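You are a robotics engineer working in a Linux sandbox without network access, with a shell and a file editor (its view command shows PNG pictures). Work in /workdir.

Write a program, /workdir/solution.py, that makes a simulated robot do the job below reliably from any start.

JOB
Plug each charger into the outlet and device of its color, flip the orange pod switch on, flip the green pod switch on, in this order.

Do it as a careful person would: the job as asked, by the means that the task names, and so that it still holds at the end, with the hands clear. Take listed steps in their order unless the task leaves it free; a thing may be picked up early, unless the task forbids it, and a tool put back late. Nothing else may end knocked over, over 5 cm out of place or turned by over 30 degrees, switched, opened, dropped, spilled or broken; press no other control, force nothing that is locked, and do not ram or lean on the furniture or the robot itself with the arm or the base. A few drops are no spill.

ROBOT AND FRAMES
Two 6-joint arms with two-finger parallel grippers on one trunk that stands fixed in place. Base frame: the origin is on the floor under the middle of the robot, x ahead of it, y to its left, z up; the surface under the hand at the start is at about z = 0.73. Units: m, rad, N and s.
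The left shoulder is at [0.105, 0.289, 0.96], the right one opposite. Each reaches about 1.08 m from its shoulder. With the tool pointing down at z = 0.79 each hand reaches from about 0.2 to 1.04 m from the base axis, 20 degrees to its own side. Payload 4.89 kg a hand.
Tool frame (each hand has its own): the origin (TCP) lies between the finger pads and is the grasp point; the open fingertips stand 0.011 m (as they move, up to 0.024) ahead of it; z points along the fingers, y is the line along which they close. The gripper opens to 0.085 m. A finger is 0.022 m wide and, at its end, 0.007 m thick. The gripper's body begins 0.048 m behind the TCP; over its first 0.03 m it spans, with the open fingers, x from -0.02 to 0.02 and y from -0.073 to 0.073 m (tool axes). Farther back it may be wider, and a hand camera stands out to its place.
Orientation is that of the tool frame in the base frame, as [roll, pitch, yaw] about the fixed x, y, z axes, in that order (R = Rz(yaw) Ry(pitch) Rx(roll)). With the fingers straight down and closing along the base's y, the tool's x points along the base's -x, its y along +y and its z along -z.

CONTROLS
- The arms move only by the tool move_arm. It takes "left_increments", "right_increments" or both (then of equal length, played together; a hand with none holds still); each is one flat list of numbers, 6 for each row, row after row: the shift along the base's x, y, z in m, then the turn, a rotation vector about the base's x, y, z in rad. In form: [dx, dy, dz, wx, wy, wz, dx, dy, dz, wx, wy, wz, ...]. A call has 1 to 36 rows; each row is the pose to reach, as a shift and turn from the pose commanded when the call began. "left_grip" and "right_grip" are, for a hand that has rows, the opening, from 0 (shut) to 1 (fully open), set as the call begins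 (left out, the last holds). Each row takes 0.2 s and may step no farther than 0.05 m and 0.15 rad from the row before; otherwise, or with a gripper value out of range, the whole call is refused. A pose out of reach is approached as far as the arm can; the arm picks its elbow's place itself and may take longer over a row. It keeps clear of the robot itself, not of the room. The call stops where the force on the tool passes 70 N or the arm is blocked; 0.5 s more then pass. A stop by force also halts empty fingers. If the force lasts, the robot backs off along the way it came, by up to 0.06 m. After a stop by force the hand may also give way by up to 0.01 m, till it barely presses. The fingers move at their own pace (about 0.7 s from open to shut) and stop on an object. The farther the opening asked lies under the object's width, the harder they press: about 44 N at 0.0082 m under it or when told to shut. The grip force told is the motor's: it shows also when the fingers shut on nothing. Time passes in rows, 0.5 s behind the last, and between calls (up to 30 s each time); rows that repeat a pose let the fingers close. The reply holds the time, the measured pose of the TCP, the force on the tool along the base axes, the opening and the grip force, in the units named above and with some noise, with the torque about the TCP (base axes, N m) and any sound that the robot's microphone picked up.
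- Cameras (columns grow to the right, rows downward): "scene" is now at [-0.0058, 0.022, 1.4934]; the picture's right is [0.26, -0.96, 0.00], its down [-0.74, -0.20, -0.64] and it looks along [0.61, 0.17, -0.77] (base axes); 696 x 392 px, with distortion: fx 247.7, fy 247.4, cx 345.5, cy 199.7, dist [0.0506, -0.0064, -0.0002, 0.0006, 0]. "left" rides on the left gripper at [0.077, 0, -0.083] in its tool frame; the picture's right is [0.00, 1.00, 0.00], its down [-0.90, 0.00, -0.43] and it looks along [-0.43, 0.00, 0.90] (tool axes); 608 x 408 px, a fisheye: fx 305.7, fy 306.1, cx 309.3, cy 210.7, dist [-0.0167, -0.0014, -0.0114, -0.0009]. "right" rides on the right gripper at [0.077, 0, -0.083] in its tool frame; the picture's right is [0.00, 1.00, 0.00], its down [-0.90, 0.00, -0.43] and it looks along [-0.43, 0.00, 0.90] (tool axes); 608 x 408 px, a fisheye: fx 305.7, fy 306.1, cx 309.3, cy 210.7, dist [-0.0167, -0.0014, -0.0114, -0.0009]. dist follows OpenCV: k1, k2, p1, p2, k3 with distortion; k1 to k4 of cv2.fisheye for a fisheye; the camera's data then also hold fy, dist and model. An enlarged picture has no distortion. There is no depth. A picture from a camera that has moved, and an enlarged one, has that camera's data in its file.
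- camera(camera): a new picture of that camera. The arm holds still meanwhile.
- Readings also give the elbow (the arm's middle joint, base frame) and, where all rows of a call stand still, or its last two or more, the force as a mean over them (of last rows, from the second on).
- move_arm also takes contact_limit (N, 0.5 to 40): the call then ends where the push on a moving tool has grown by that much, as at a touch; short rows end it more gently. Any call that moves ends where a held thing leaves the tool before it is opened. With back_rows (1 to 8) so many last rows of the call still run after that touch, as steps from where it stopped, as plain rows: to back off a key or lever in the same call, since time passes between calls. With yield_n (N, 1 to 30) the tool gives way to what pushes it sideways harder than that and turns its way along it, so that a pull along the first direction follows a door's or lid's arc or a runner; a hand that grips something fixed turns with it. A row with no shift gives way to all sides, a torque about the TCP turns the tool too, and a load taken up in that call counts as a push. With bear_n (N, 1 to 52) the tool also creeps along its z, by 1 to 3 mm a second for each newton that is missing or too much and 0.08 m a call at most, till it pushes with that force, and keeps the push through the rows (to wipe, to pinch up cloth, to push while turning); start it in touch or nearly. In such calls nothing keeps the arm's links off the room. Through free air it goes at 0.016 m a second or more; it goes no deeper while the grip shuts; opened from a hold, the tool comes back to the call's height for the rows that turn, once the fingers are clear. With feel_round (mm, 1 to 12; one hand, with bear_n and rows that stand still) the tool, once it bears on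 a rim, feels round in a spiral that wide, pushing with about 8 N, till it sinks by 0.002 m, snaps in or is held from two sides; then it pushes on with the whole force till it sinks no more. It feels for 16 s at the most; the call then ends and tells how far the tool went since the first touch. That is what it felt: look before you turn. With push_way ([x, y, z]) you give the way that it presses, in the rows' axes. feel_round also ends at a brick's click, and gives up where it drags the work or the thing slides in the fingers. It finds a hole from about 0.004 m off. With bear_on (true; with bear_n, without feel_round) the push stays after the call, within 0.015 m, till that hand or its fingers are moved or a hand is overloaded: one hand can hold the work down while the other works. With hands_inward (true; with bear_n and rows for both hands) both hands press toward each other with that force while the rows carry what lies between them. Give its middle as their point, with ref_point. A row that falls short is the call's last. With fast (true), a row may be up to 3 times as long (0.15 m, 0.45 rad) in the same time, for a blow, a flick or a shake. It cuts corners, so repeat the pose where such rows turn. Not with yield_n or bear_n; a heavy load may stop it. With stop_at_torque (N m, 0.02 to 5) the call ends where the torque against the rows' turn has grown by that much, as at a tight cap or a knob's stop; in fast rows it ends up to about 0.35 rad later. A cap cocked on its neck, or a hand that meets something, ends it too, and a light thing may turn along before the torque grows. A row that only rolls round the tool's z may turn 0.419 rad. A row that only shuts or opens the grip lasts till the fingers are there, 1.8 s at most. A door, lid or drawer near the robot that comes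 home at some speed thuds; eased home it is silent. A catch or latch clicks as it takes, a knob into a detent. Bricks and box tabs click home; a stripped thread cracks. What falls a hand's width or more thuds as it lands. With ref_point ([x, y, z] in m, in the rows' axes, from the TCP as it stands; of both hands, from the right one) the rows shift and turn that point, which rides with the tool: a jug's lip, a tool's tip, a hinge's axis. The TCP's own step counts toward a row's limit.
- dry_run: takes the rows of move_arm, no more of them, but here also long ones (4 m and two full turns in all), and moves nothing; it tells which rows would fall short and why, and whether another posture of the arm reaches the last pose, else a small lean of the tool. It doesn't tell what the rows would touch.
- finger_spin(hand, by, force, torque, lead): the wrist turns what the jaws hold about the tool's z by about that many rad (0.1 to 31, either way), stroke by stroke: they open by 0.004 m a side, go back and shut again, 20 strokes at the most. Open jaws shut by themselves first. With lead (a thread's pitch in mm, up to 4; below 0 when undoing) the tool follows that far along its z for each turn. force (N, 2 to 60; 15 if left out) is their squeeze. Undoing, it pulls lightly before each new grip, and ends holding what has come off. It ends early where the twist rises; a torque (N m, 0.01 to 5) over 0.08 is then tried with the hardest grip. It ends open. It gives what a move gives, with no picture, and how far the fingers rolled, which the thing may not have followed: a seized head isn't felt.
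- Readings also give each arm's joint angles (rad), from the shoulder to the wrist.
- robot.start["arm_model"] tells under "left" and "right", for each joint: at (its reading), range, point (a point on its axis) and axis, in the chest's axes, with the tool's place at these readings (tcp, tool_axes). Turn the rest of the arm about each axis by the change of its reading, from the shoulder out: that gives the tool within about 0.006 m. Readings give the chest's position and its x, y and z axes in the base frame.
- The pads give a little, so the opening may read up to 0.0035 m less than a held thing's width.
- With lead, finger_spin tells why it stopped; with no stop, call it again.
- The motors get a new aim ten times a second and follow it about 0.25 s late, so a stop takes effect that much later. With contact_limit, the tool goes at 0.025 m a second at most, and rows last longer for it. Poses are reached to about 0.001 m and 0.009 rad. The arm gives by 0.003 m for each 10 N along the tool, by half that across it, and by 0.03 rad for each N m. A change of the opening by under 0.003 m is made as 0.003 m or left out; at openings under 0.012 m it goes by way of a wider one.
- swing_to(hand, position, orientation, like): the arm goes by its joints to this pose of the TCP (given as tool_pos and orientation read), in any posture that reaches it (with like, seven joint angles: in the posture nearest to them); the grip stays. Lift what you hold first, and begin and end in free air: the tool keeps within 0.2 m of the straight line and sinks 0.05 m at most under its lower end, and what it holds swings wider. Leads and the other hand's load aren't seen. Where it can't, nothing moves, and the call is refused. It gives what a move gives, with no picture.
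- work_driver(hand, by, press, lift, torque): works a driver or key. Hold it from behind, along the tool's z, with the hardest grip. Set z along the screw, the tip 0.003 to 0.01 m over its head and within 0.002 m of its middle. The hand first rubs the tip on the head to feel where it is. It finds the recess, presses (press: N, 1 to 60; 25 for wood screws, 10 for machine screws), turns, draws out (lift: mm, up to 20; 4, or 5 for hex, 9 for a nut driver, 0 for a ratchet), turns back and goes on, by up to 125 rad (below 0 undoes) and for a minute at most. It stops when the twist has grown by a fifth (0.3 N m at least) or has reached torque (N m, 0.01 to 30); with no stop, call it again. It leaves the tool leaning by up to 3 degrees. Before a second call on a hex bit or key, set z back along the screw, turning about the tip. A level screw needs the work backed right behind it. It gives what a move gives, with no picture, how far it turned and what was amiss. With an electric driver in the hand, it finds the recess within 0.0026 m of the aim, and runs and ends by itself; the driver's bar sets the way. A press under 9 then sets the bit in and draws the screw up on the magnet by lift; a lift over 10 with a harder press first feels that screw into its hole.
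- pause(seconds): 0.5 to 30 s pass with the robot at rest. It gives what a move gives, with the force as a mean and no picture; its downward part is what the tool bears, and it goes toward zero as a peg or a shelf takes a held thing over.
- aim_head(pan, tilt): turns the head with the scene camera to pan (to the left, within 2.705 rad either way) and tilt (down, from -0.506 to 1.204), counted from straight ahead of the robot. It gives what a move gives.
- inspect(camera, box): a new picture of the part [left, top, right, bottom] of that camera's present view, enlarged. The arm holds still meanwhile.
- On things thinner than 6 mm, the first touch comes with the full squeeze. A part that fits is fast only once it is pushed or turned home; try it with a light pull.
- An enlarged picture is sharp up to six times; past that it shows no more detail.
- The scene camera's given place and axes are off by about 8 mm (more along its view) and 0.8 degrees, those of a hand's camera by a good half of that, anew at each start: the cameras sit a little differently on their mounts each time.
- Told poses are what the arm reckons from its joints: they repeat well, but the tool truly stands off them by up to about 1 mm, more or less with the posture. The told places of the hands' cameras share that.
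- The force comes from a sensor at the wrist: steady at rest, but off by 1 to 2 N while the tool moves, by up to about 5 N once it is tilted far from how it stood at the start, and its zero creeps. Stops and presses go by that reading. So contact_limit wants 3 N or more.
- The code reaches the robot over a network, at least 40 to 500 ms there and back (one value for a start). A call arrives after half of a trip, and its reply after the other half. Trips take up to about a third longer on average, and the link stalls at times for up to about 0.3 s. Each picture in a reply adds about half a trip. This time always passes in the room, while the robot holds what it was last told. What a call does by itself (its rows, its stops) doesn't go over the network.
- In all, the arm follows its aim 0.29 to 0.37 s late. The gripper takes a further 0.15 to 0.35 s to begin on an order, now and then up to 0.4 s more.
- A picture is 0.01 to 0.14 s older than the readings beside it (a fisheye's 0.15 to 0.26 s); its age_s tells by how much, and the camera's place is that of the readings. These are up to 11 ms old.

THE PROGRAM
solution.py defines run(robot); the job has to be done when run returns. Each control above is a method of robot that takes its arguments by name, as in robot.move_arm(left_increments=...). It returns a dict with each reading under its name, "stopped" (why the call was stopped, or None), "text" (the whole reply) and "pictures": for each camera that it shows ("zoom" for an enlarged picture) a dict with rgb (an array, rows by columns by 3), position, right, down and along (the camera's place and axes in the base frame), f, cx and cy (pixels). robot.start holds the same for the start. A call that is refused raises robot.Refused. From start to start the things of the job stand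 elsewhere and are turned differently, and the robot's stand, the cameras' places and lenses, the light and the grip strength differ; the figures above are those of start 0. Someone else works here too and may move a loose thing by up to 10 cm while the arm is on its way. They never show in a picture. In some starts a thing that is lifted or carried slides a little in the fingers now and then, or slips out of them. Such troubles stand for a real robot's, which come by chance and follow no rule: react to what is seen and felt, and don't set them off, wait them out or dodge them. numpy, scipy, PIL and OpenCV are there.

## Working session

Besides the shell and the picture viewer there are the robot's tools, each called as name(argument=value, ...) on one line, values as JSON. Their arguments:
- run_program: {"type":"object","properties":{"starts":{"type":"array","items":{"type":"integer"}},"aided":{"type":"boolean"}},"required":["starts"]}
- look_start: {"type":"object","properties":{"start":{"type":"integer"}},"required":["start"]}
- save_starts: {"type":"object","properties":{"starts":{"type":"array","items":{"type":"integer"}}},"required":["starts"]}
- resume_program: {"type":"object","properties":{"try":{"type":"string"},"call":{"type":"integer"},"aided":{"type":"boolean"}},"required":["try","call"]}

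Start 0 reads:
t: 0.0
left_tool_pos: [0.5158, 0.4344, 1.1001]
left_orientation: [3.14, 0.0, 3.14]
left_ft_force: [0.0, 0.0, 0.0]
left_ft_torque: [0.0, 0.0, 0.0]
left_gripper_width: 0.0852
left_grasp_force: 0.0
left_joint angles: [-0.33, -0.127, 0.0, 1.799, 1.672, 1.571, -0.33]
left_elbow: [0.011, 0.396, 1.382]
right_tool_pos: [0.542, -0.1431, 1.1003]
right_orientation: [3.14, 0.0, 3.14]
right_ft_force: [0.0, 0.0, 0.0]
right_ft_torque: [0.0, 0.0, 0.0]
right_gripper_width: 0.0852
right_grasp_force: 0.0
right_joint angles: [0.278, 0.115, 0.0, 1.557, 1.674, 1.569, 0.279]
right_elbow: [0.1049, -0.4, 1.382]
chest position: [0.0001, 0.0001, 0.96]
chest axes: [[1.0, -0.0004, 0.0], [0.0004, 1.0, 0.0], [0.0, 0.0, 1.0]]
head pan, tilt: [0.269, 0.881]
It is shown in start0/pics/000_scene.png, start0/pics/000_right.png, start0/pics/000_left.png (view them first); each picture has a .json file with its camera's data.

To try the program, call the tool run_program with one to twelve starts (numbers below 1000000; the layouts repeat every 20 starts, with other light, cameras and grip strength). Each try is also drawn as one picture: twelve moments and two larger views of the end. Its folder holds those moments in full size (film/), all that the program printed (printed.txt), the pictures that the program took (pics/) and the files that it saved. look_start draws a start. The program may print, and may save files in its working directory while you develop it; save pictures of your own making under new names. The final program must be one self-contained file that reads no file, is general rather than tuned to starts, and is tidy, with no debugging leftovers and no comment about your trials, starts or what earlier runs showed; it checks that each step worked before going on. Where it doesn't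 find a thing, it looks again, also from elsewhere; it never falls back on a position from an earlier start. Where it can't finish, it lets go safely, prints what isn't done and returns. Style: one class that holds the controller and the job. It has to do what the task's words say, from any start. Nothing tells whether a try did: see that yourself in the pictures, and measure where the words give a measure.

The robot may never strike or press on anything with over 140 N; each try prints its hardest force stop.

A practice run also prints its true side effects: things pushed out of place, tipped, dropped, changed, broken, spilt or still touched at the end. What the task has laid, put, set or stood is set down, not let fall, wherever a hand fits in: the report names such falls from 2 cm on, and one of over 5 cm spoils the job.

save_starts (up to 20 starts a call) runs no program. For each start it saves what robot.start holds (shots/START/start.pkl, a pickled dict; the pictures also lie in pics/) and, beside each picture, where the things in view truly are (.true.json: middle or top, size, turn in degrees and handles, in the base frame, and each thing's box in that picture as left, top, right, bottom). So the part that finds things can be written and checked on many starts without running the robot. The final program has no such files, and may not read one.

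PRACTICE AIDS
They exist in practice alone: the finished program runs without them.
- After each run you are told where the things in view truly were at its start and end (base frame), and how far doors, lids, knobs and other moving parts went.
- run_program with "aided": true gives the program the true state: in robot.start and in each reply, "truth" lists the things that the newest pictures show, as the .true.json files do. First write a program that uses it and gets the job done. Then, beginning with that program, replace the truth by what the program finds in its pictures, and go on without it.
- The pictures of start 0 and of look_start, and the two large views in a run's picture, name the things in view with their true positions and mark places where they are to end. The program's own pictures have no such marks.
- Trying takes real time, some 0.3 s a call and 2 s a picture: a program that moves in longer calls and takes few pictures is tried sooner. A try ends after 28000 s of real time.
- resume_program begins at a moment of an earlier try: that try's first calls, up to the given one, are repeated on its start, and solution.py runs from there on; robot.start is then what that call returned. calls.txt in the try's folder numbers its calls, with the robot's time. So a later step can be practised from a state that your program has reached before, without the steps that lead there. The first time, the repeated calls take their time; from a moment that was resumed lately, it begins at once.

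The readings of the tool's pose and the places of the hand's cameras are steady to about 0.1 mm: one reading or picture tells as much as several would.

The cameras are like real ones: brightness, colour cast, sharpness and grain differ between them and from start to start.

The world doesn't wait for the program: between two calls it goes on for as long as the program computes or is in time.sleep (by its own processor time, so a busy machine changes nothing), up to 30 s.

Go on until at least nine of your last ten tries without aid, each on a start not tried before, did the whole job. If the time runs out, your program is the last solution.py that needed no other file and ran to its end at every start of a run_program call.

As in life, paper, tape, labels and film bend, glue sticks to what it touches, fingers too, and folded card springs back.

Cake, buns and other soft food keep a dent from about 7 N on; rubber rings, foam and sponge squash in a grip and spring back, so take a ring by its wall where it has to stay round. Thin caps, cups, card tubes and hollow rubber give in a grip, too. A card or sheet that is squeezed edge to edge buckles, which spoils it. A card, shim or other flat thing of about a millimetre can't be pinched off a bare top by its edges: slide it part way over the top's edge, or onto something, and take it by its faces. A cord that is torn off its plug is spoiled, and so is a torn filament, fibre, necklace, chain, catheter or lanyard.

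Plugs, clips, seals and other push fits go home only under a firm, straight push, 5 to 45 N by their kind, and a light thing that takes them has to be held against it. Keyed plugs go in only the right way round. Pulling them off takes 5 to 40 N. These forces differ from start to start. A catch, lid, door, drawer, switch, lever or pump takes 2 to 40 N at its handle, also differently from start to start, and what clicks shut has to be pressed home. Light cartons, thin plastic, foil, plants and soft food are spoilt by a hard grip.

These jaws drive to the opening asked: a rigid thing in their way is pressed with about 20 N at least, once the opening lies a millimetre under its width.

```bash
cd /workdir; ls -laR . | head -50; cat start0/pics/*.json; nproc; free -g; python3 --version
```

```text
.:
total 16
drwxr-xr-x  4 agent agent 4096 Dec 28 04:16 .
drwxr-xr-x 22 root  root  4096 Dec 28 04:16 ..
drwxr-xr-x  2 agent agent 4096 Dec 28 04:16 pics
drwxr-xr-x  3 agent agent 4096 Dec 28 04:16 start0

./pics:
total 8
drwxr-xr-x 2 agent agent 4096 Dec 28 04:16 .
drwxr-xr-x 4 agent agent 4096 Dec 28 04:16 ..

./start0:
total 12
drwxr-xr-x 3 agent agent 4096 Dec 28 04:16 .
drwxr-xr-x 4 agent agent 4096 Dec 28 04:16 ..
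drwxr-xr-x 2 agent agent 4096 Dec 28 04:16 pics

./start0/pics:
total 1160
drwxr-xr-x 2 agent agent   4096 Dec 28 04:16 .
drwxr-xr-x 3 agent agent   4096 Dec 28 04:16 ..
-rw-r--r-- 1 agent agent    272 Jan  1  1970 000_left.json
-rw-r--r-- 1 agent agent 344721 Jan  1  1970 000_left.png
-rw-r--r-- 1 agent agent    273 Jan  1  1970 000_right.json
-rw-r--r-- 1 agent agent 414851 Jan  1  1970 000_right.png
-rw-r--r-- 1 agent agent    277 Jan  1  1970 000_scene.json
-rw-r--r-- 1 agent agent 399104 Jan  1  1970 000_scene.png
{"position": [0.4391, 0.4342, 1.1827], "right": [0.0024, 1.0, 0.0021], "down": [0.902, -0.003, 0.4316], "along": [0.4316, 0.0008, -0.9021], "f": 305.7, "cx": 309.3, "cy": 210.7, "fy": 306.1, "dist": [-0.0167, -0.0014, -0.0114, -0.0009], "model": "fisheye", "age_s": 0.183}{"position": [0.4648, -0.1431, 1.1828], "right": [0.0021, 1.0, 0.0023], "down": [0.902, -0.0029, 0.4317], "along": [0.4317, 0.0011, -0.902], "f": 305.7, "cx": 309.3, "cy": 210.7, "fy": 306.1, "dist": [-0.0167, -0.0014, -0.0114, -0.0009], "model": "fisheye", "age_s": 0.182}{"position": [-0.0058, 0.022, 1.4934], "right": [0.2646, -0.9644, 0.0], "down": [-0.7444, -0.2043, -0.6358], "along": [0.6131, 0.1682, -0.7719], "f": 247.7, "cx": 345.5, "cy": 199.7, "fy": 247.4, "dist": [0.0506, -0.0064, -0.0002, 0.0006, 0], "model": "radial", "age_s": 0.131}2
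               total        used        free      shared  buff/cache   available
Mem:               3           0           3           0           0           3
Swap:              0           0           0
Python 3.13.15
```

View /workdir/start0/pics/000_scene.png

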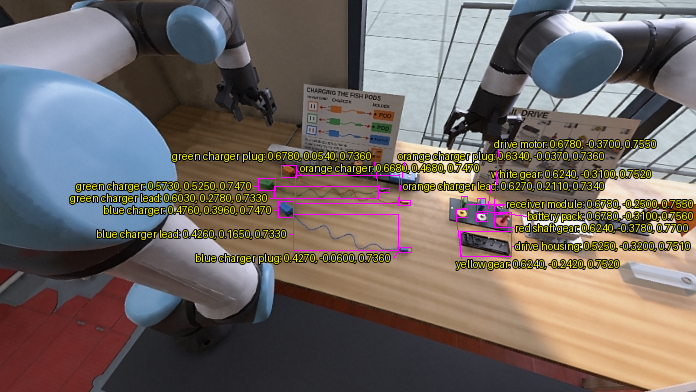

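View /workdir/start0/pics/000_right.png

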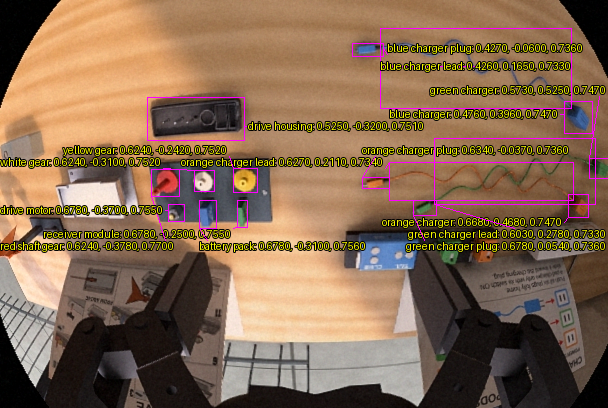

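View /workdir/start0/pics/000_left.png

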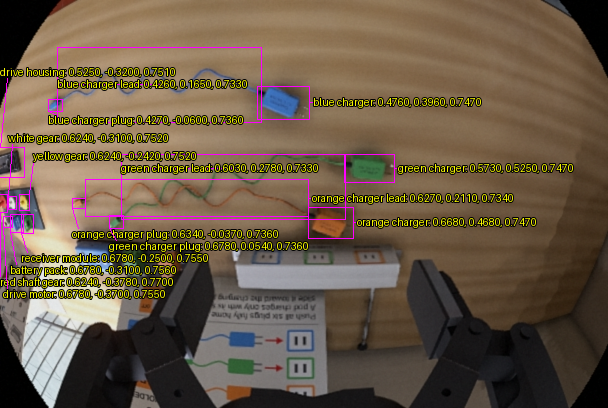

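save_starts(starts=[0,1,2,3,4,5,6,7,8,9,10,11,12,13,14,15,16,17,18,19])

```text
shots/0: start.pkl, pics/000_scene.true.json, pics/000_right.true.json, pics/000_left.true.json
shots/1: start.pkl, pics/000_scene.true.json, pics/000_right.true.json, pics/000_left.true.json
shots/2: start.pkl, pics/000_scene.true.json, pics/000_right.true.json, pics/000_left.true.json
shots/3: start.pkl, pics/000_scene.true.json, pics/000_right.true.json, pics/000_left.true.json
shots/4: start.pkl, pics/000_scene.true.json, pics/000_right.true.json, pics/000_left.true.json
shots/5: start.pkl, pics/000_scene.true.json, pics/000_right.true.json, pics/000_left.true.json
shots/6: start.pkl, pics/000_scene.true.json, pics/000_right.true.json, pics/000_left.true.json
shots/7: start.pkl, pics/000_scene.true.json, pics/000_right.true.json, pics/000_left.true.json
shots/8: start.pkl, pics/000_scene.true.json, pics/000_right.true.json, pics/000_left.true.json
shots/9: start.pkl, pics/000_scene.true.json, pics/000_right.true.json, pics/000_left.true.json
shots/10: start.pkl, pics/000_scene.true.json, pics/000_right.true.json, pics/000_left.true.json
shots/11: start.pkl, pics/000_scene.true.json, pics/000_right.true.json, pics/000_left.true.json
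shots/12: start.pkl, pics/000_scene.true.json, pics/000_right.true.json, pics/000_left.true.json
shots/13: start.pkl, pics/000_scene.true.json, pics/000_right.true.json, pics/000_left.true.json
shots/14: start.pkl, pics/000_scene.true.json, pics/000_right.true.json, pics/000_left.true.json
shots/15: start.pkl, pics/000_scene.true.json, pics/000_right.true.json, pics/000_left.true.json
shots/16: start.pkl, pics/000_scene.true.json, pics/000_right.true.json, pics/000_left.true.json
shots/17: start.pkl, pics/000_scene.true.json, pics/000_right.true.json, pics/000_left.true.json
shots/18: start.pkl, pics/000_scene.true.json, pics/000_right.true.json, pics/000_left.true.json
shots/19: start.pkl, pics/000_scene.true.json, pics/000_right.true.json, pics/000_left.true.json
```

```bash
cd /workdir; ls -R shots/0; for c in scene left right; do echo == $c; cat shots/0/pics/000_$c.true.json; echo; done; python3 -c "
import pickle
s=pickle.load(open('shots/0/start.pkl','rb'))
for k,v in s.items():
    if k=='pictures':
        for c,p in v.items(): print(c,{a:(b if a!='rgb' else b.shape) for a,b in p.items()})
    else: print(k,':',v)
"
```

```text
shots/0:
pics
start.pkl

shots/0/pics:
000_left.json
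000_left.png
000_left.true.json
000_right.json
000_right.png
000_right.true.json
000_scene.json
000_scene.png
000_scene.true.json
== scene
{"time_s": 0.0, "things": [{"name": "orange charger lead", "centre": [0.627, 0.211, 0.734], "corners": [[0.629, -0.016, 0.736], [0.654, 0.432, 0.747], [0.654, 0.432, 0.747], [0.629, -0.016, 0.736]], "top_z": 0.747, "box": [295, 175, 399, 203]}, {"name": "orange charger", "centre": [0.668, 0.468, 0.747], "size": [0.03, 0.034, 0.076], "yaw": -22.0, "tilt": 90, "foot_top_z": [0.73, 0.764], "box": [281, 165, 296, 177]}, {"name": "orange charger plug", "centre": [0.634, -0.037, 0.736], "size": [0.012, 0.012, 0.045], "yaw": -166.0, "tilt": 90, "foot_top_z": [0.73, 0.742], "box": [398, 200, 410, 205]}, {"name": "green charger lead", "centre": [0.603, 0.278, 0.733], "corners": [[0.667, 0.073, 0.736], [0.667, 0.073, 0.736], [0.569, 0.487, 0.747], [0.569, 0.487, 0.747]], "top_z": 0.747, "box": [274, 186, 378, 198]}, {"name": "green charger", "centre": [0.573, 0.525, 0.747], "size": [0.03, 0.034, 0.076], "yaw": -6.0, "tilt": 90, "foot_top_z": [0.73, 0.764], "box": [258, 178, 275, 190]}, {"name": "green charger plug", "centre": [0.678, 0.054, 0.736], "size": [0.012, 0.012, 0.045], "yaw": -150.0, "tilt": 90, "foot_top_z": [0.73, 0.742], "box": [378, 188, 389, 192]}, {"name": "blue charger lead", "centre": [0.426, 0.165, 0.733], "corners": [[0.422, -0.038, 0.736], [0.46, 0.361, 0.747], [0.46, 0.361, 0.747], [0.422, -0.038, 0.736]], "top_z": 0.747, "box": [293, 214, 398, 250]}, {"name": "blue charger", "centre": [0.476, 0.396, 0.747], "size": [0.03, 0.034, 0.076], "yaw": -24.0, "tilt": 90, "foot_top_z": [0.73, 0.764], "box": [278, 201, 293, 217]}, {"name": "blue charger plug", "centre": [0.427, -0.06, 0.736], "size": [0.012, 0.012, 0.045], "yaw": -168.0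, "tilt": 90, "foot_top_z": [0.73, 0.742], "box": [397, 247, 411, 252]}, {"name": "yellow gear", "centre": [0.624, -0.242, 0.752], "size": [0.035, 0.035, 0.028], "yaw": -90.0, "tilt": 0, "foot_top_z": [0.738, 0.766], "box": [456, 209, 467, 217]}, {"name": "receiver module", "centre": [0.678, -0.25, 0.755], "size": [0.008, 0.034, 0.034], "yaw": -90.0, "tilt": 0, "foot_top_z": [0.738, 0.772], "box": [461, 196, 467, 208]}, {"name": "white gear", "centre": [0.624, -0.31, 0.752], "size": [0.031, 0.031, 0.028], "yaw": -90.0, "tilt": 0, "foot_top_z": [0.738, 0.766], "box": [476, 213, 487, 221]}, {"name": "drive housing", "centre": [0.525, -0.32, 0.751], "size": [0.15, 0.052, 0.043], "yaw": -90.0, "tilt": 0, "foot_top_z": [0.73, 0.773], "box": [460, 231, 511, 256]}, {"name": "battery pack", "centre": [0.678, -0.31, 0.756], "size": [0.014, 0.034, 0.036], "yaw": -90.0, "tilt": 0, "foot_top_z": [0.738, 0.774], "box": [477, 198, 485, 211]}, {"name": "red shaft gear", "centre": [0.624, -0.378, 0.77], "size": [0.039, 0.039, 0.064], "yaw": -90.0, "tilt": 0, "foot_top_z": [0.738, 0.802], "box": [494, 212, 511, 227]}, {"name": "drive motor", "centre": [0.678, -0.37, 0.755], "size": [0.02, 0.02, 0.034], "yaw": -90.0, "tilt": 0, "foot_top_z": [0.738, 0.772], "box": [494, 205, 503, 214]}]}
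== left
{"time_s": 0.0, "things": [{"name": "orange charger lead", "centre": [0.627, 0.211, 0.734], "corners": [[0.629, -0.016, 0.736], [0.654, 0.432, 0.747], [0.654, 0.432, 0.747], [0.629, -0.016, 0.736]], "top_z": 0.747, "box": [85, 179, 308, 216]}, {"name": "orange charger", "centre": [0.668, 0.468, 0.747], "size": [0.03, 0.034, 0.076], "yaw": -22.0, "tilt": 90, "foot_top_z": [0.73, 0.764], "box": [308, 207, 353, 238]}, {"name": "orange charger plug", "centre": [0.634, -0.037, 0.736], "size": [0.012, 0.012, 0.045], "yaw": -166.0, "tilt": 90, "foot_top_z": [0.73, 0.742], "box": [72, 198, 85, 208]}, {"name": "green charger lead", "centre": [0.603, 0.278, 0.733], "corners": [[0.667, 0.073, 0.736], [0.667, 0.073, 0.736], [0.569, 0.487, 0.747], [0.569, 0.487, 0.747]], "top_z": 0.747, "box": [121, 154, 345, 219]}, {"name": "green charger", "centre": [0.573, 0.525, 0.747], "size": [0.03, 0.034, 0.076], "yaw": -6.0, "tilt": 90, "foot_top_z": [0.73, 0.764], "box": [344, 154, 394, 182]}, {"name": "green charger plug", "centre": [0.678, 0.054, 0.736], "size": [0.012, 0.012, 0.045], "yaw": -150.0, "tilt": 90, "foot_top_z": [0.73, 0.742], "box": [109, 215, 123, 228]}, {"name": "blue charger lead", "centre": [0.426, 0.165, 0.733], "corners": [[0.422, -0.038, 0.736], [0.46, 0.361, 0.747], [0.46, 0.361, 0.747], [0.422, -0.038, 0.736]], "top_z": 0.747, "box": [57, 47, 261, 122]}, {"name": "blue charger", "centre": [0.476, 0.396, 0.747], "size": [0.03, 0.034, 0.076], "yaw": -24.0, "tilt": 90, "foot_top_z": [0.73, 0.764], "box": [257, 86, 309, 119]}, {"name": "blue charger plug", "centre": [0.427, -0.06, 0.736], "size": [0.012, 0.012, 0.045], "yaw": -168.0, "tilt": 90, "foot_top_z": [0.73, 0.742], "box": [48, 99, 62, 111]}, {"name": "yellow gear", "centre": [0.624, -0.242, 0.752], "size":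 [0.035, 0.035, 0.028], "yaw": -90.0, "tilt": 0, "foot_top_z": [0.738, 0.766], "box": [19, 194, 29, 210]}, {"name": "receiver module", "centre": [0.678, -0.25, 0.755], "size": [0.008, 0.034, 0.034], "yaw": -90.0, "tilt": 0, "foot_top_z": [0.738, 0.772], "box": [21, 214, 33, 233]}, {"name": "white gear", "centre": [0.624, -0.31, 0.752], "size": [0.031, 0.031, 0.028], "yaw": -90.0, "tilt": 0, "foot_top_z": [0.738, 0.766], "box": [8, 196, 16, 209]}, {"name": "drive housing", "centre": [0.525, -0.32, 0.751], "size": [0.15, 0.052, 0.043], "yaw": -90.0, "tilt": 0, "foot_top_z": [0.73, 0.773], "box": [-9, 147, 24, 177]}, {"name": "battery pack", "centre": [0.678, -0.31, 0.756], "size": [0.014, 0.034, 0.036], "yaw": -90.0, "tilt": 0, "foot_top_z": [0.738, 0.774], "box": [10, 214, 23, 232]}, {"name": "red shaft gear", "centre": [0.624, -0.378, 0.77], "size": [0.039, 0.039, 0.064], "yaw": -90.0, "tilt": 0, "foot_top_z": [0.738, 0.802], "box": [-9, 194, 7, 212]}, {"name": "drive motor", "centre": [0.678, -0.37, 0.755], "size": [0.02, 0.02, 0.034], "yaw": -90.0, "tilt": 0, "foot_top_z": [0.738, 0.772], "box": [3, 216, 12, 227]}]}
== right
{"time_s": 0.0, "things": [{"name": "orange charger lead", "centre": [0.627, 0.211, 0.734], "corners": [[0.629, -0.016, 0.736], [0.654, 0.432, 0.747], [0.654, 0.432, 0.747], [0.629, -0.016, 0.736]], "top_z": 0.747, "box": [389, 162, 573, 200]}, {"name": "orange charger", "centre": [0.668, 0.468, 0.747], "size": [0.03, 0.034, 0.076], "yaw": -22.0, "tilt": 90, "foot_top_z": [0.73, 0.764], "box": [568, 194, 588, 217]}, {"name": "orange charger plug", "centre": [0.634, -0.037, 0.736], "size": [0.012, 0.012, 0.045], "yaw": -166.0, "tilt": 90, "foot_top_z": [0.73, 0.742], "box": [362, 177, 389, 188]}, {"name": "green charger lead", "centre": [0.603, 0.278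, 0.733], "corners": [[0.667, 0.073, 0.736], [0.667, 0.073, 0.736], [0.569, 0.487, 0.747], [0.569, 0.487, 0.747]], "top_z": 0.747, "box": [434, 138, 595, 204]}, {"name": "green charger", "centre": [0.573, 0.525, 0.747], "size": [0.03, 0.034, 0.076], "yaw": -6.0, "tilt": 90, "foot_top_z": [0.73, 0.764], "box": [589, 158, 609, 178]}, {"name": "green charger plug", "centre": [0.678, 0.054, 0.736], "size": [0.012, 0.012, 0.045], "yaw": -150.0, "tilt": 90, "foot_top_z": [0.73, 0.742], "box": [413, 200, 436, 215]}, {"name": "blue charger lead", "centre": [0.426, 0.165, 0.733], "corners": [[0.422, -0.038, 0.736], [0.46, 0.361, 0.747], [0.46, 0.361, 0.747], [0.422, -0.038, 0.736]], "top_z": 0.747, "box": [380, 28, 571, 108]}, {"name": "blue charger", "centre": [0.476, 0.396, 0.747], "size": [0.03, 0.034, 0.076], "yaw": -24.0, "tilt": 90, "foot_top_z": [0.73, 0.764], "box": [564, 101, 592, 133]}, {"name": "blue charger plug", "centre": [0.427, -0.06, 0.736], "size": [0.012, 0.012, 0.045], "yaw": -168.0, "tilt": 90, "foot_top_z": [0.73, 0.742], "box": [352, 43, 383, 56]}, {"name": "yellow gear", "centre": [0.624, -0.242, 0.752], "size": [0.035, 0.035, 0.028], "yaw": -90.0, "tilt": 0, "foot_top_z": [0.738, 0.766], "box": [233, 168, 257, 192]}, {"name": "receiver module", "centre": [0.678, -0.25, 0.755], "size": [0.008, 0.034, 0.034], "yaw": -90.0, "tilt": 0, "foot_top_z": [0.738, 0.772], "box": [237, 200, 247, 227]}, {"name": "white gear", "centre": [0.624, -0.31, 0.752], "size": [0.031, 0.031, 0.028], "yaw": -90.0, "tilt": 0, "foot_top_z": [0.738, 0.766], "box": [194, 170, 214, 191]}, {"name": "drive housing", "centre": [0.525, -0.32, 0.751], "size": [0.15, 0.052, 0.043], "yaw": -90.0, "tilt": 0, "foot_top_z": [0.73, 0.773], "box": [147, 97, 244, 140]}, {"name": "battery pack", "centre":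 [0.678, -0.31, 0.756], "size": [0.014, 0.034, 0.036], "yaw": -90.0, "tilt": 0, "foot_top_z": [0.738, 0.774], "box": [199, 200, 216, 228]}, {"name": "red shaft gear", "centre": [0.624, -0.378, 0.77], "size": [0.039, 0.039, 0.064], "yaw": -90.0, "tilt": 0, "foot_top_z": [0.738, 0.802], "box": [151, 169, 179, 196]}, {"name": "drive motor", "centre": [0.678, -0.37, 0.755], "size": [0.02, 0.02, 0.034], "yaw": -90.0, "tilt": 0, "foot_top_z": [0.738, 0.772], "box": [168, 204, 184, 221]}]}
stopped : None
text : t: 0.0
left_tool_pos: [0.5158, 0.4344, 1.1001]
left_orientation: [3.14, 0.0, 3.14]
left_ft_force: [0.0, 0.0, 0.0]
left_ft_torque: [0.0, 0.0, 0.0]
left_gripper_width: 0.0852
left_grasp_force: 0.0
left_joint angles: [-0.33, -0.127, 0.0, 1.799, 1.672, 1.571, -0.33]
left_elbow: [0.011, 0.396, 1.382]
right_tool_pos: [0.542, -0.1431, 1.1003]
right_orientation: [3.14, 0.0, 3.14]
right_ft_force: [0.0, 0.0, 0.0]
right_ft_torque: [0.0, 0.0, 0.0]
right_gripper_width: 0.0852
right_grasp_force: 0.0
right_joint angles: [0.278, 0.115, 0.0, 1.557, 1.674, 1.569, 0.279]
right_elbow: [0.1049, -0.4, 1.382]
chest position: [0.0001, 0.0001, 0.96]
chest axes: [[1.0, -0.0004, 0.0], [0.0004, 1.0, 0.0], [0.0, 0.0, 1.0]]
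head pan, tilt: [0.269, 0.881]
t : 0.0
left_tool_pos : [0.5158, 0.4344, 1.1001]
left_orientation : [3.14, 0.0, 3.14]
left_ft_force : [0.0, 0.0, 0.0]
left_ft_torque : [0.0, 0.0, 0.0]
left_gripper_width : 0.0852
left_grasp_force : 0.0
left_joint angles : [-0.33, -0.127, 0.0, 1.799, 1.672, 1.571, -0.33]
left_elbow : [0.011, 0.396, 1.382]
right_tool_pos : [0.542, -0.1431, 1.1003]
right_orientation : [3.14, 0.0, 3.14]
right_ft_force : [0.0, 0.0, 0.0]
right_ft_torque : [0.0, 0.0, 0.0]
right_gripper_width : 0.0852
right_grasp_force : 0.0
right_joint angles : [0.278, 0.115, 0.0, 1.557, 1.674, 1.569, 0.279]
right_elbow : [0.1049, -0.4, 1.382]
chest position : [0.0001, 0.0001, 0.96]
chest axes : [[1.0, -0.0004, 0.0], [0.0004, 1.0, 0.0], [0.0, 0.0, 1.0]]
head pan, tilt : [0.269, 0.881]
scene {'position': array([-0.0058,  0.022 ,  1.4934]), 'right': array([ 0.2646, -0.9644,  0.    ]), 'down': array([-0.7444, -0.2043, -0.6358]), 'along': array([ 0.6131,  0.1682, -0.7719]), 'f': 247.7, 'cx': 345.5, 'cy': 199.7, 'fy': 247.4, 'dist': array([ 0.0506, -0.0064, -0.0002,  0.0006,  0.    ]), 'model': 'radial', 'age_s': 0.131, 'rgb': (392, 696, 3)}
right {'position': array([ 0.4648, -0.1431,  1.1828]), 'right': array([0.0021, 1.    , 0.0023]), 'down': array([ 0.902 , -0.0029,  0.4317]), 'along': array([ 0.4317,  0.0011, -0.902 ]), 'f': 305.7, 'cx': 309.3, 'cy': 210.7, 'fy': 306.1, 'dist': array([-0.0167, -0.0014, -0.0114, -0.0009]), 'model': 'fisheye', 'age_s': 0.182, 'rgb': (408, 608, 3)}
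left {'position': array([0.4391, 0.4342, 1.1827]), 'right': array([0.0024, 1.    , 0.0021]), 'down': array([ 0.902 , -0.003 ,  0.4316]), 'along': array([ 4.316e-01,  8.000e-04, -9.021e-01]), 'f': 305.7, 'cx': 309.3, 'cy': 210.7, 'fy': 306.1, 'dist': array([-0.0167, -0.0014, -0.0114, -0.0009]), 'model': 'fisheye', 'age_s': 0.183, 'rgb': (408, 608, 3)}
arm_model : {'left': {'at': [-0.32969, -0.12811, 0.0, 1.79961, 1.67272, 1.57149, -0.33057], 'range': [[-2.96706, 2.96706], [-1.65806, 1.95477], [0.0, 0.0], [0.03491, 2.86234], [-1.15192, 4.76475], [-2.96706, 2.96706], [-3.05433, 3.05433]], 'point': [[0.06, 0.42, 0.0], [0.1047, 0.2894, 0.0], [0.1047, 0.2894, 0.0], [0.0109, 0.3958, 0.4215], [0.3799, 0.5221, 0.3821], [0.4211, 0.4019, 0.3821], [0.5158, 0.4344, 0.2822]], 'axis': [[0.0, 0.0, -1.0], [-0.3237, 0.9462, 0.0], [0.0, 0.0, 0.0], [-0.3237, 0.9462, 0.0], [0.3237, -0.9462, 0.0], [0.9462, 0.3237, 0.0012], [-0.0008, -0.0011, 1.0]], 'slides': [False, False, False, False, False, False, False], 'tcp': [0.5159, 0.4345, 0.1401], 'tool_axes': [[-1.0, 0.0009, -0.0008], [0.0009, 1.0, 0.0011], [0.0008, 0.0011, -1.0]]}, 'right': {'at': [0.27768, 0.11572, 0.0, 1.55666, 1.6736, 1.56975, 0.27873], 'range': [[-2.96706, 2.96706], [-1.65806, 1.95477], [0.0, 0.0], [0.03491, 2.86234], [-1.15192, 4.76475], [-2.96706, 2.96706], [-3.05433, 3.05433]], 'point': [[0.06, -0.42, 0.0], [0.0222, -0.2873, 0.0], [0.0222, -0.2873, 0.0], [0.1053, -0.3998, 0.4222], [0.4803, -0.2929, 0.3824], [0.4455, -0.1708, 0.3824], [0.5418, -0.1432, 0.2825]], 'axis': [[0.0, 0.0, 1.0], [-0.2742, 0.9617, 0.0], [0.0, 0.0, 0.0], [-0.2742, 0.9617, 0.0], [0.2742, -0.9617, 0.0], [-0.9617, -0.2742, -0.0011], [0.0008, 0.0013, -1.0]], 'slides': [False, False, False, False, False, False, False], 'tcp': [0.5419, -0.143, 0.1405], 'tool_axes':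 [[-1.0, 0.001, -0.0008], [0.001, 1.0, 0.0013], [0.0008, 0.0013, -1.0]]}}
```

```bash
cd /workdir; mkdir -p v; python3 -c "
from PIL import Image
for cam in ['scene','left','right']:
  for g in range(0,20,4)[:5]:
    ims=[Image.open(f'shots/{i}/pics/000_{cam}.png').convert('RGB') for i in range(g,g+4)]
    w,h=ims[0].size
    o=Image.new('RGB',(2*w,2*h))
    for k,im in enumerate(ims): o.paste(im,((k%2)*w,(k//2)*h))
    o.save(f'v/{cam}_{g}.png')
im=Image.open('shots/0/pics/000_scene.png').crop((230,70,470,270)).resize((1200,1000),Image.LANCZOS); im.save('v/a.png')
"
python3 - <<'E'
import json,pickle
for i in range(20):
    th={}
    for c in ['scene','left','right']:
        for t in json.load(open(f'/workdir/shots/{i}/pics/000_{c}.true.json'))['things']: th[t['name']]=t
    s=pickle.load(open(f'/workdir/shots/{i}/start.pkl','rb'))
    print(i,s['left_tool_pos'],s['right_tool_pos'],s['head pan, tilt'], s['chest position'])
    for n,t in sorted(th.items()):
        if 'charger' in n and 'lead' not in n: print('   ',n,t['centre'],t['yaw'],t['tilt'],t['size'])
    print('   other',[n for n in th if 'charger' not in n])
E
```

```text
0 [0.5158, 0.4344, 1.1001] [0.542, -0.1431, 1.1003] [0.269, 0.881] [0.0001, 0.0001, 0.96]
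    blue charger [0.476, 0.396, 0.747] -24.0 90 [0.03, 0.034, 0.076]
    blue charger plug [0.427, -0.06, 0.736] -168.0 90 [0.012, 0.012, 0.045]
    green charger [0.573, 0.525, 0.747] -6.0 90 [0.03, 0.034, 0.076]
    green charger plug [0.678, 0.054, 0.736] -150.0 90 [0.012, 0.012, 0.045]
    orange charger [0.668, 0.468, 0.747] -22.0 90 [0.03, 0.034, 0.076]
    orange charger plug [0.634, -0.037, 0.736] -166.0 90 [0.012, 0.012, 0.045]
   other ['yellow gear', 'receiver module', 'white gear', 'drive housing', 'battery pack', 'red shaft gear', 'drive motor']
1 [0.5066, 0.5162, 1.0424] [0.47, -0.066, 1.1487] [0.321, 0.852] [0.0, -0.0, 0.96]
    blue charger [0.497, 0.495, 0.747] -23.0 90 [0.03, 0.034, 0.076]
    blue charger plug [0.46, 0.038, 0.736] -167.0 90 [0.012, 0.012, 0.045]
    green charger [0.597, 0.575, 0.747] -19.0 90 [0.03, 0.034, 0.076]
    green charger plug [0.589, 0.093, 0.736] -163.0 90 [0.012, 0.012, 0.045]
    orange charger [0.67, 0.482, 0.747] -24.0 90 [0.03, 0.034, 0.076]
    orange charger plug [0.621, -0.022, 0.736] -168.0 90 [0.012, 0.012, 0.045]
   other ['yellow gear']
2 [0.5702, 0.4221, 1.0799] [0.5537, -0.0847, 1.0502] [0.716, 0.904] [-0.0, 0.0, 0.9603]
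    blue charger [0.51, 0.526, 0.747] -17.0 90 [0.03, 0.034, 0.076]
    blue charger plug [0.521, 0.068, 0.736] -161.0 90 [0.012, 0.012, 0.045]
    green charger [0.58, 0.547, 0.747] -18.0 90 [0.03, 0.034, 0.076]
    green charger plug [0.583, 0.065, 0.736] -162.0 90 [0.012, 0.012, 0.045]
    orange charger [0.661, 0.515, 0.747] -17.0 90 [0.03, 0.034, 0.076]
    orange charger plug [0.676, 0.009, 0.736] -161.0 90 [0.012, 0.012, 0.045]
   other ['yellow gear', 'receiver module', 'white gear', 'battery pack', 'drive housing', 'red shaft gear', 'drive motor']
3 [0.6415, 0.3933, 1.0852] [0.5493, -0.1099, 1.074] [0.244, 0.885] [-0.0, -0.0001, 0.9601]
    blue charger [0.403, 0.39, 0.747] -7.0 90 [0.03, 0.034, 0.076]
    blue charger plug [0.495, -0.059, 0.736] -151.0 90 [0.012, 0.012, 0.045]
    green charger [0.58, 0.497, 0.747] -18.0 90 [0.03, 0.034, 0.076]
    green charger plug [0.583, 0.015, 0.736] -162.0 90 [0.012, 0.012, 0.045]
    orange charger [0.661, 0.572, 0.747] -18.0 90 [0.03, 0.034, 0.076]
    orange charger plug [0.665, 0.066, 0.736] -162.0 90 [0.012, 0.012, 0.045]
   other ['yellow gear', 'receiver module', 'white gear', 'charging chart', 'battery pack', 'drive housing', 'red shaft gear']
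4 [0.4922, 0.3665, 1.0705] [0.5593, -0.0315, 1.0722] [0.401, 0.812] [0.0, -0.0001, 0.96]
    blue charger [0.61, 0.548, 0.747] -17.0 90 [0.03, 0.034, 0.076]
    blue charger plug [0.627, 0.098, 0.736] -162.0 89 [0.012, 0.012, 0.045]
    green charger [0.651, 0.445, 0.747] -23.0 90 [0.03, 0.034, 0.076]
    green charger plug [0.615, -0.036, 0.736] -167.0 90 [0.012, 0.012, 0.045]
    orange charger [0.738, 0.491, 0.747] -15.0 90 [0.03, 0.034, 0.076]
    orange charger plug [0.767, -0.015, 0.736] -159.0 90 [0.012, 0.012, 0.045]
   other ['yellow gear', 'drive housing', 'receiver module', 'white gear', 'battery pack']
5 [0.6295, 0.3717, 1.0498] [0.5574, -0.0589, 1.0653] [0.375, 0.909] [-0.0001, 0.0001, 0.96]
    blue charger [0.471, 0.367, 0.747] -16.0 90 [0.03, 0.034, 0.076]
    blue charger plug [0.487, -0.091, 0.736] -160.0 90 [0.012, 0.012, 0.045]
    green charger [0.58, 0.492, 0.747] -17.0 90 [0.03, 0.034, 0.076]
    green charger plug [0.595, 0.01, 0.736] -161.0 90 [0.012, 0.012, 0.045]
    orange charger [0.654, 0.467, 0.747] -19.0 90 [0.03, 0.034, 0.076]
    orange charger plug [0.645, -0.039, 0.736] -163.0 90 [0.012, 0.012, 0.045]
   other ['charging chart', 'yellow gear', 'receiver module', 'white gear', 'battery pack', 'drive housing', 'red shaft gear']
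6 [0.6488, 0.4364, 1.1304] [0.5933, -0.1296, 1.052] [0.33, 0.867] [0.0, 0.0, 0.9601]
    blue charger [0.469, 0.406, 0.747] -12.0 90 [0.03, 0.034, 0.076]
    blue charger plug [0.521, -0.05, 0.736] -156.0 90 [0.012, 0.012, 0.045]
    green charger [0.61, 0.544, 0.747] -11.0 90 [0.03, 0.034, 0.076]
    green charger plug [0.668, 0.065, 0.736] -156.0 88 [0.012, 0.012, 0.045]
    orange charger [0.675, 0.494, 0.747] -20.0 90 [0.03, 0.034, 0.076]
    orange charger plug [0.656, -0.012, 0.736] -164.0 90 [0.012, 0.012, 0.045]
   other ['yellow gear', 'receiver module', 'white gear', 'battery pack', 'drive housing', 'red shaft gear', 'drive motor']
7 [0.4803, 0.3856, 1.0785] [0.5589, -0.0409, 1.062] [0.471, 0.881] [0.0, 0.0, 0.9601]
    blue charger [0.445, 0.465, 0.747] -5.0 90 [0.03, 0.034, 0.076]
    blue charger plug [0.552, 0.019, 0.736] -149.0 90 [0.012, 0.012, 0.045]
    green charger [0.672, 0.698, 0.747] -16.0 90 [0.03, 0.034, 0.076]
    green charger plug [0.689, 0.216, 0.736] -160.0 90 [0.012, 0.012, 0.045]
    orange charger [0.675, 0.506, 0.747] -21.0 90 [0.03, 0.034, 0.076]
    orange charger plug [0.649, 0.001, 0.736] -165.0 90 [0.012, 0.012, 0.045]
   other ['yellow gear', 'receiver module', 'white gear', 'battery pack', 'drive housing', 'red shaft gear', 'drive motor']
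8 [0.5804, 0.5243, 1.0713] [0.4716, -0.0531, 1.1323] [0.251, 0.778] [-0.0, -0.0, 0.9599]
    blue charger [0.54, 0.406, 0.747] -1.0 90 [0.03, 0.034, 0.076]
    blue charger plug [0.676, -0.032, 0.736] -145.0 90 [0.012, 0.012, 0.045]
    green charger [0.694, 0.581, 0.747] -19.0 90 [0.03, 0.034, 0.076]
    green charger plug [0.692, 0.099, 0.736] -163.0 90 [0.012, 0.012, 0.045]
    orange charger [0.77, 0.578, 0.747] -21.0 90 [0.03, 0.034, 0.076]
    orange charger plug [0.748, 0.072, 0.736] -165.0 90 [0.012, 0.012, 0.045]
   other []
9 [0.6631, 0.3922, 1.1012] [0.558, -0.0478, 1.0698] [0.382, 0.909] [0.0001, 0.0001, 0.9599]
    blue charger [0.439, 0.385, 0.747] -15.0 90 [0.03, 0.034, 0.076]
    blue charger plug [0.469, -0.072, 0.736] -159.0 90 [0.012, 0.012, 0.045]
    green charger [0.638, 0.566, 0.747] -29.0 90 [0.03, 0.034, 0.076]
    green charger plug [0.546, 0.093, 0.736] -173.0 90 [0.012, 0.012, 0.045]
    orange charger [0.65, 0.433, 0.747] -28.0 90 [0.03, 0.034, 0.076]
    orange charger plug [0.567, -0.067, 0.736] -172.0 90 [0.012, 0.012, 0.045]
   other ['yellow gear', 'charging chart', 'receiver module', 'white gear', 'battery pack', 'drive housing']
10 [0.5053, 0.3402, 1.0408] [0.5544, -0.0814, 1.0813] [0.333, 0.911] [-0.0001, 0.0001, 0.96]
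    blue charger [0.462, 0.403, 0.747] -24.0 90 [0.03, 0.034, 0.076]
    blue charger plug [0.418, -0.053, 0.736] -168.0 90 [0.012, 0.012, 0.045]
    green charger [0.647, 0.395, 0.747] -20.0 90 [0.03, 0.034, 0.076]
    green charger plug [0.63, -0.087, 0.736] -164.0 90 [0.012, 0.012, 0.045]
    orange charger [0.67, 0.493, 0.747] -17.0 90 [0.03, 0.034, 0.076]
    orange charger plug [0.685, -0.013, 0.736] -161.0 90 [0.012, 0.012, 0.045]
   other ['yellow gear', 'receiver module', 'white gear', 'battery pack', 'drive housing', 'red shaft gear']
11 [0.4793, 0.4137, 1.1053] [0.5559, -0.0734, 1.0675] [0.445, 0.894] [-0.0, 0.0001, 0.9599]
    blue charger [0.451, 0.458, 0.747] -8.0 90 [0.03, 0.034, 0.076]
    blue charger plug [0.533, 0.007, 0.736] -152.0 90 [0.012, 0.012, 0.045]
    green charger [0.637, 0.583, 0.747] -23.0 90 [0.03, 0.034, 0.076]
    green charger plug [0.595, 0.103, 0.736] -167.0 90 [0.012, 0.012, 0.045]
    orange charger [0.67, 0.47, 0.747] -21.0 90 [0.03, 0.034, 0.076]
    orange charger plug [0.645, -0.036, 0.736] -165.0 90 [0.012, 0.012, 0.045]
   other ['yellow gear', 'receiver module', 'white gear', 'battery pack', 'drive housing', 'red shaft gear']
12 [0.4678, 0.5024, 1.1396] [0.5973, -0.0625, 1.0545] [0.333, 0.812] [0.0002, -0.0001, 0.96]
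    blue charger [0.517, 0.52, 0.747] -16.0 90 [0.03, 0.034, 0.076]
    blue charger plug [0.533, 0.062, 0.736] -160.0 90 [0.012, 0.012, 0.045]
    green charger [0.715, 0.667, 0.747] -31.0 90 [0.03, 0.034, 0.076]
    green charger plug [0.613, 0.196, 0.736] -175.0 90 [0.012, 0.012, 0.045]
    orange charger [0.712, 0.556, 0.747] -24.0 90 [0.03, 0.034, 0.076]
    orange charger plug [0.662, 0.052, 0.736] -168.0 90 [0.012, 0.012, 0.045]
   other ['yellow gear', 'receiver module', 'white gear', 'drive housing', 'battery pack', 'red shaft gear', 'drive motor']
13 [0.5457, 0.4252, 1.09] [0.5582, -0.0486, 1.0763] [0.227, 0.846] [0.0002, -0.0, 0.9599]
    blue charger [0.477, 0.507, 0.747] -16.0 90 [0.03, 0.034, 0.076]
    blue charger plug [0.498, 0.049, 0.736] -160.0 90 [0.012, 0.012, 0.045]
    green charger [0.568, 0.574, 0.747] -6.0 90 [0.03, 0.034, 0.076]
    green charger plug [0.669, 0.103, 0.736] -150.0 90 [0.012, 0.012, 0.045]
    orange charger [0.676, 0.4, 0.747] -18.0 90 [0.03, 0.034, 0.076]
    orange charger plug [0.68, -0.106, 0.736] -162.0 90 [0.012, 0.012, 0.045]
   other ['yellow gear', 'receiver module', 'white gear', 'battery pack', 'drive housing']
14 [0.5637, 0.4954, 1.1147] [0.4733, -0.0305, 1.1177] [0.414, 0.908] [-0.0, 0.0, 0.9599]
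    blue charger [0.46, 0.395, 0.747] -10.0 90 [0.03, 0.034, 0.076]
    blue charger plug [0.524, -0.059, 0.736] -154.0 90 [0.012, 0.012, 0.045]
    green charger [0.581, 0.531, 0.747] -18.0 90 [0.03, 0.034, 0.076]
    green charger plug [0.585, 0.049, 0.736] -162.0 90 [0.012, 0.012, 0.045]
    orange charger [0.673, 0.577, 0.747] -20.0 90 [0.03, 0.034, 0.076]
    orange charger plug [0.657, 0.071, 0.736] -164.0 90 [0.012, 0.012, 0.045]
   other ['yellow gear']
15 [0.4827, 0.2846, 1.1035] [0.5431, -0.138, 1.0941] [0.208, 0.82] [-0.0001, -0.0, 0.96]
    blue charger [0.542, 0.511, 0.747] -19.0 90 [0.03, 0.034, 0.076]
    blue charger plug [0.541, 0.053, 0.736] -163.0 90 [0.012, 0.012, 0.045]
    green charger [0.698, 0.524, 0.747] -24.0 90 [0.03, 0.034, 0.076]
    green charger plug [0.646, 0.044, 0.736] -168.0 90 [0.012, 0.012, 0.045]
    orange charger [0.693, 0.428, 0.747] -25.0 90 [0.03, 0.034, 0.076]
    orange charger plug [0.635, -0.075, 0.736] -169.0 90 [0.012, 0.012, 0.045]
   other ['yellow gear', 'drive housing', 'receiver module', 'white gear', 'battery pack', 'red shaft gear']
16 [0.5743, 0.4842, 1.0957] [0.5542, -0.0837, 1.0471] [0.354, 0.815] [0.0001, 0.0001, 0.96]
    blue charger [0.553, 0.522, 0.747] -24.0 90 [0.03, 0.034, 0.076]
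    blue charger plug [0.505, 0.066, 0.736] -168.0 90 [0.012, 0.012, 0.045]
    green charger [0.655, 0.622, 0.747] -10.0 90 [0.03, 0.034, 0.076]
    green charger plug [0.725, 0.146, 0.736] -155.0 90 [0.012, 0.012, 0.045]
    orange charger [0.722, 0.541, 0.747] -23.0 90 [0.03, 0.034, 0.076]
    orange charger plug [0.681, 0.036, 0.736] -167.0 90 [0.012, 0.012, 0.045]
   other ['yellow gear', 'receiver module', 'drive housing', 'white gear', 'battery pack', 'red shaft gear', 'drive motor']
17 [0.4637, 0.3974, 1.1047] [0.5476, -0.1204, 1.1317] [0.349, 0.892] [0.0001, 0.0001, 0.96]
    blue charger [0.507, 0.455, 0.747] -31.0 90 [0.03, 0.034, 0.076]
    blue charger plug [0.405, 0.008, 0.736] -175.0 90 [0.012, 0.012, 0.045]
    green charger [0.58, 0.497, 0.747] -18.0 90 [0.03, 0.034, 0.076]
    green charger plug [0.583, 0.015, 0.736] -162.0 90 [0.012, 0.012, 0.045]
    orange charger [0.65, 0.461, 0.747] -14.0 90 [0.03, 0.034, 0.076]
    orange charger plug [0.687, -0.044, 0.736] -158.0 90 [0.012, 0.012, 0.045]
   other ['yellow gear', 'receiver module', 'white gear', 'battery pack', 'drive housing']
18 [0.5892, 0.461, 1.0515] [0.5501, -0.1064, 1.0884] [0.169, 0.873] [0.0002, 0.0, 0.9602]
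    blue charger [0.465, 0.37, 0.747] -21.0 90 [0.03, 0.034, 0.076]
    blue charger plug [0.444, -0.088, 0.736] -165.0 90 [0.012, 0.012, 0.045]
    green charger [0.589, 0.531, 0.747] -9.0 90 [0.03, 0.034, 0.076]
    green charger plug [0.668, 0.055, 0.736] -153.0 90 [0.012, 0.012, 0.045]
    orange charger [0.679, 0.49, 0.747] -19.0 90 [0.03, 0.034, 0.076]
    orange charger plug [0.673, -0.016, 0.736] -163.0 90 [0.012, 0.012, 0.045]
   other ['yellow gear', 'receiver module', 'white gear', 'battery pack', 'drive housing', 'red shaft gear', 'charging chart']
19 [0.5635, 0.3759, 1.0848] [0.5508, -0.1034, 1.1366] [0.394, 0.904] [0.0, -0.0001, 0.96]
    blue charger [0.443, 0.383, 0.747] -8.0 90 [0.03, 0.034, 0.076]
    blue charger plug [0.526, -0.068, 0.736] -152.0 90 [0.012, 0.012, 0.045]
    green charger [0.623, 0.551, 0.747] -13.0 90 [0.03, 0.034, 0.076]
    green charger plug [0.669, 0.071, 0.736] -157.0 90 [0.012, 0.012, 0.045]
    orange charger [0.643, 0.413, 0.747] -25.0 90 [0.03, 0.034, 0.076]
    orange charger plug [0.577, -0.088, 0.736] -170.0 90 [0.012, 0.012, 0.045]
   other ['yellow gear', 'receiver module', 'white gear', 'charging chart']
```

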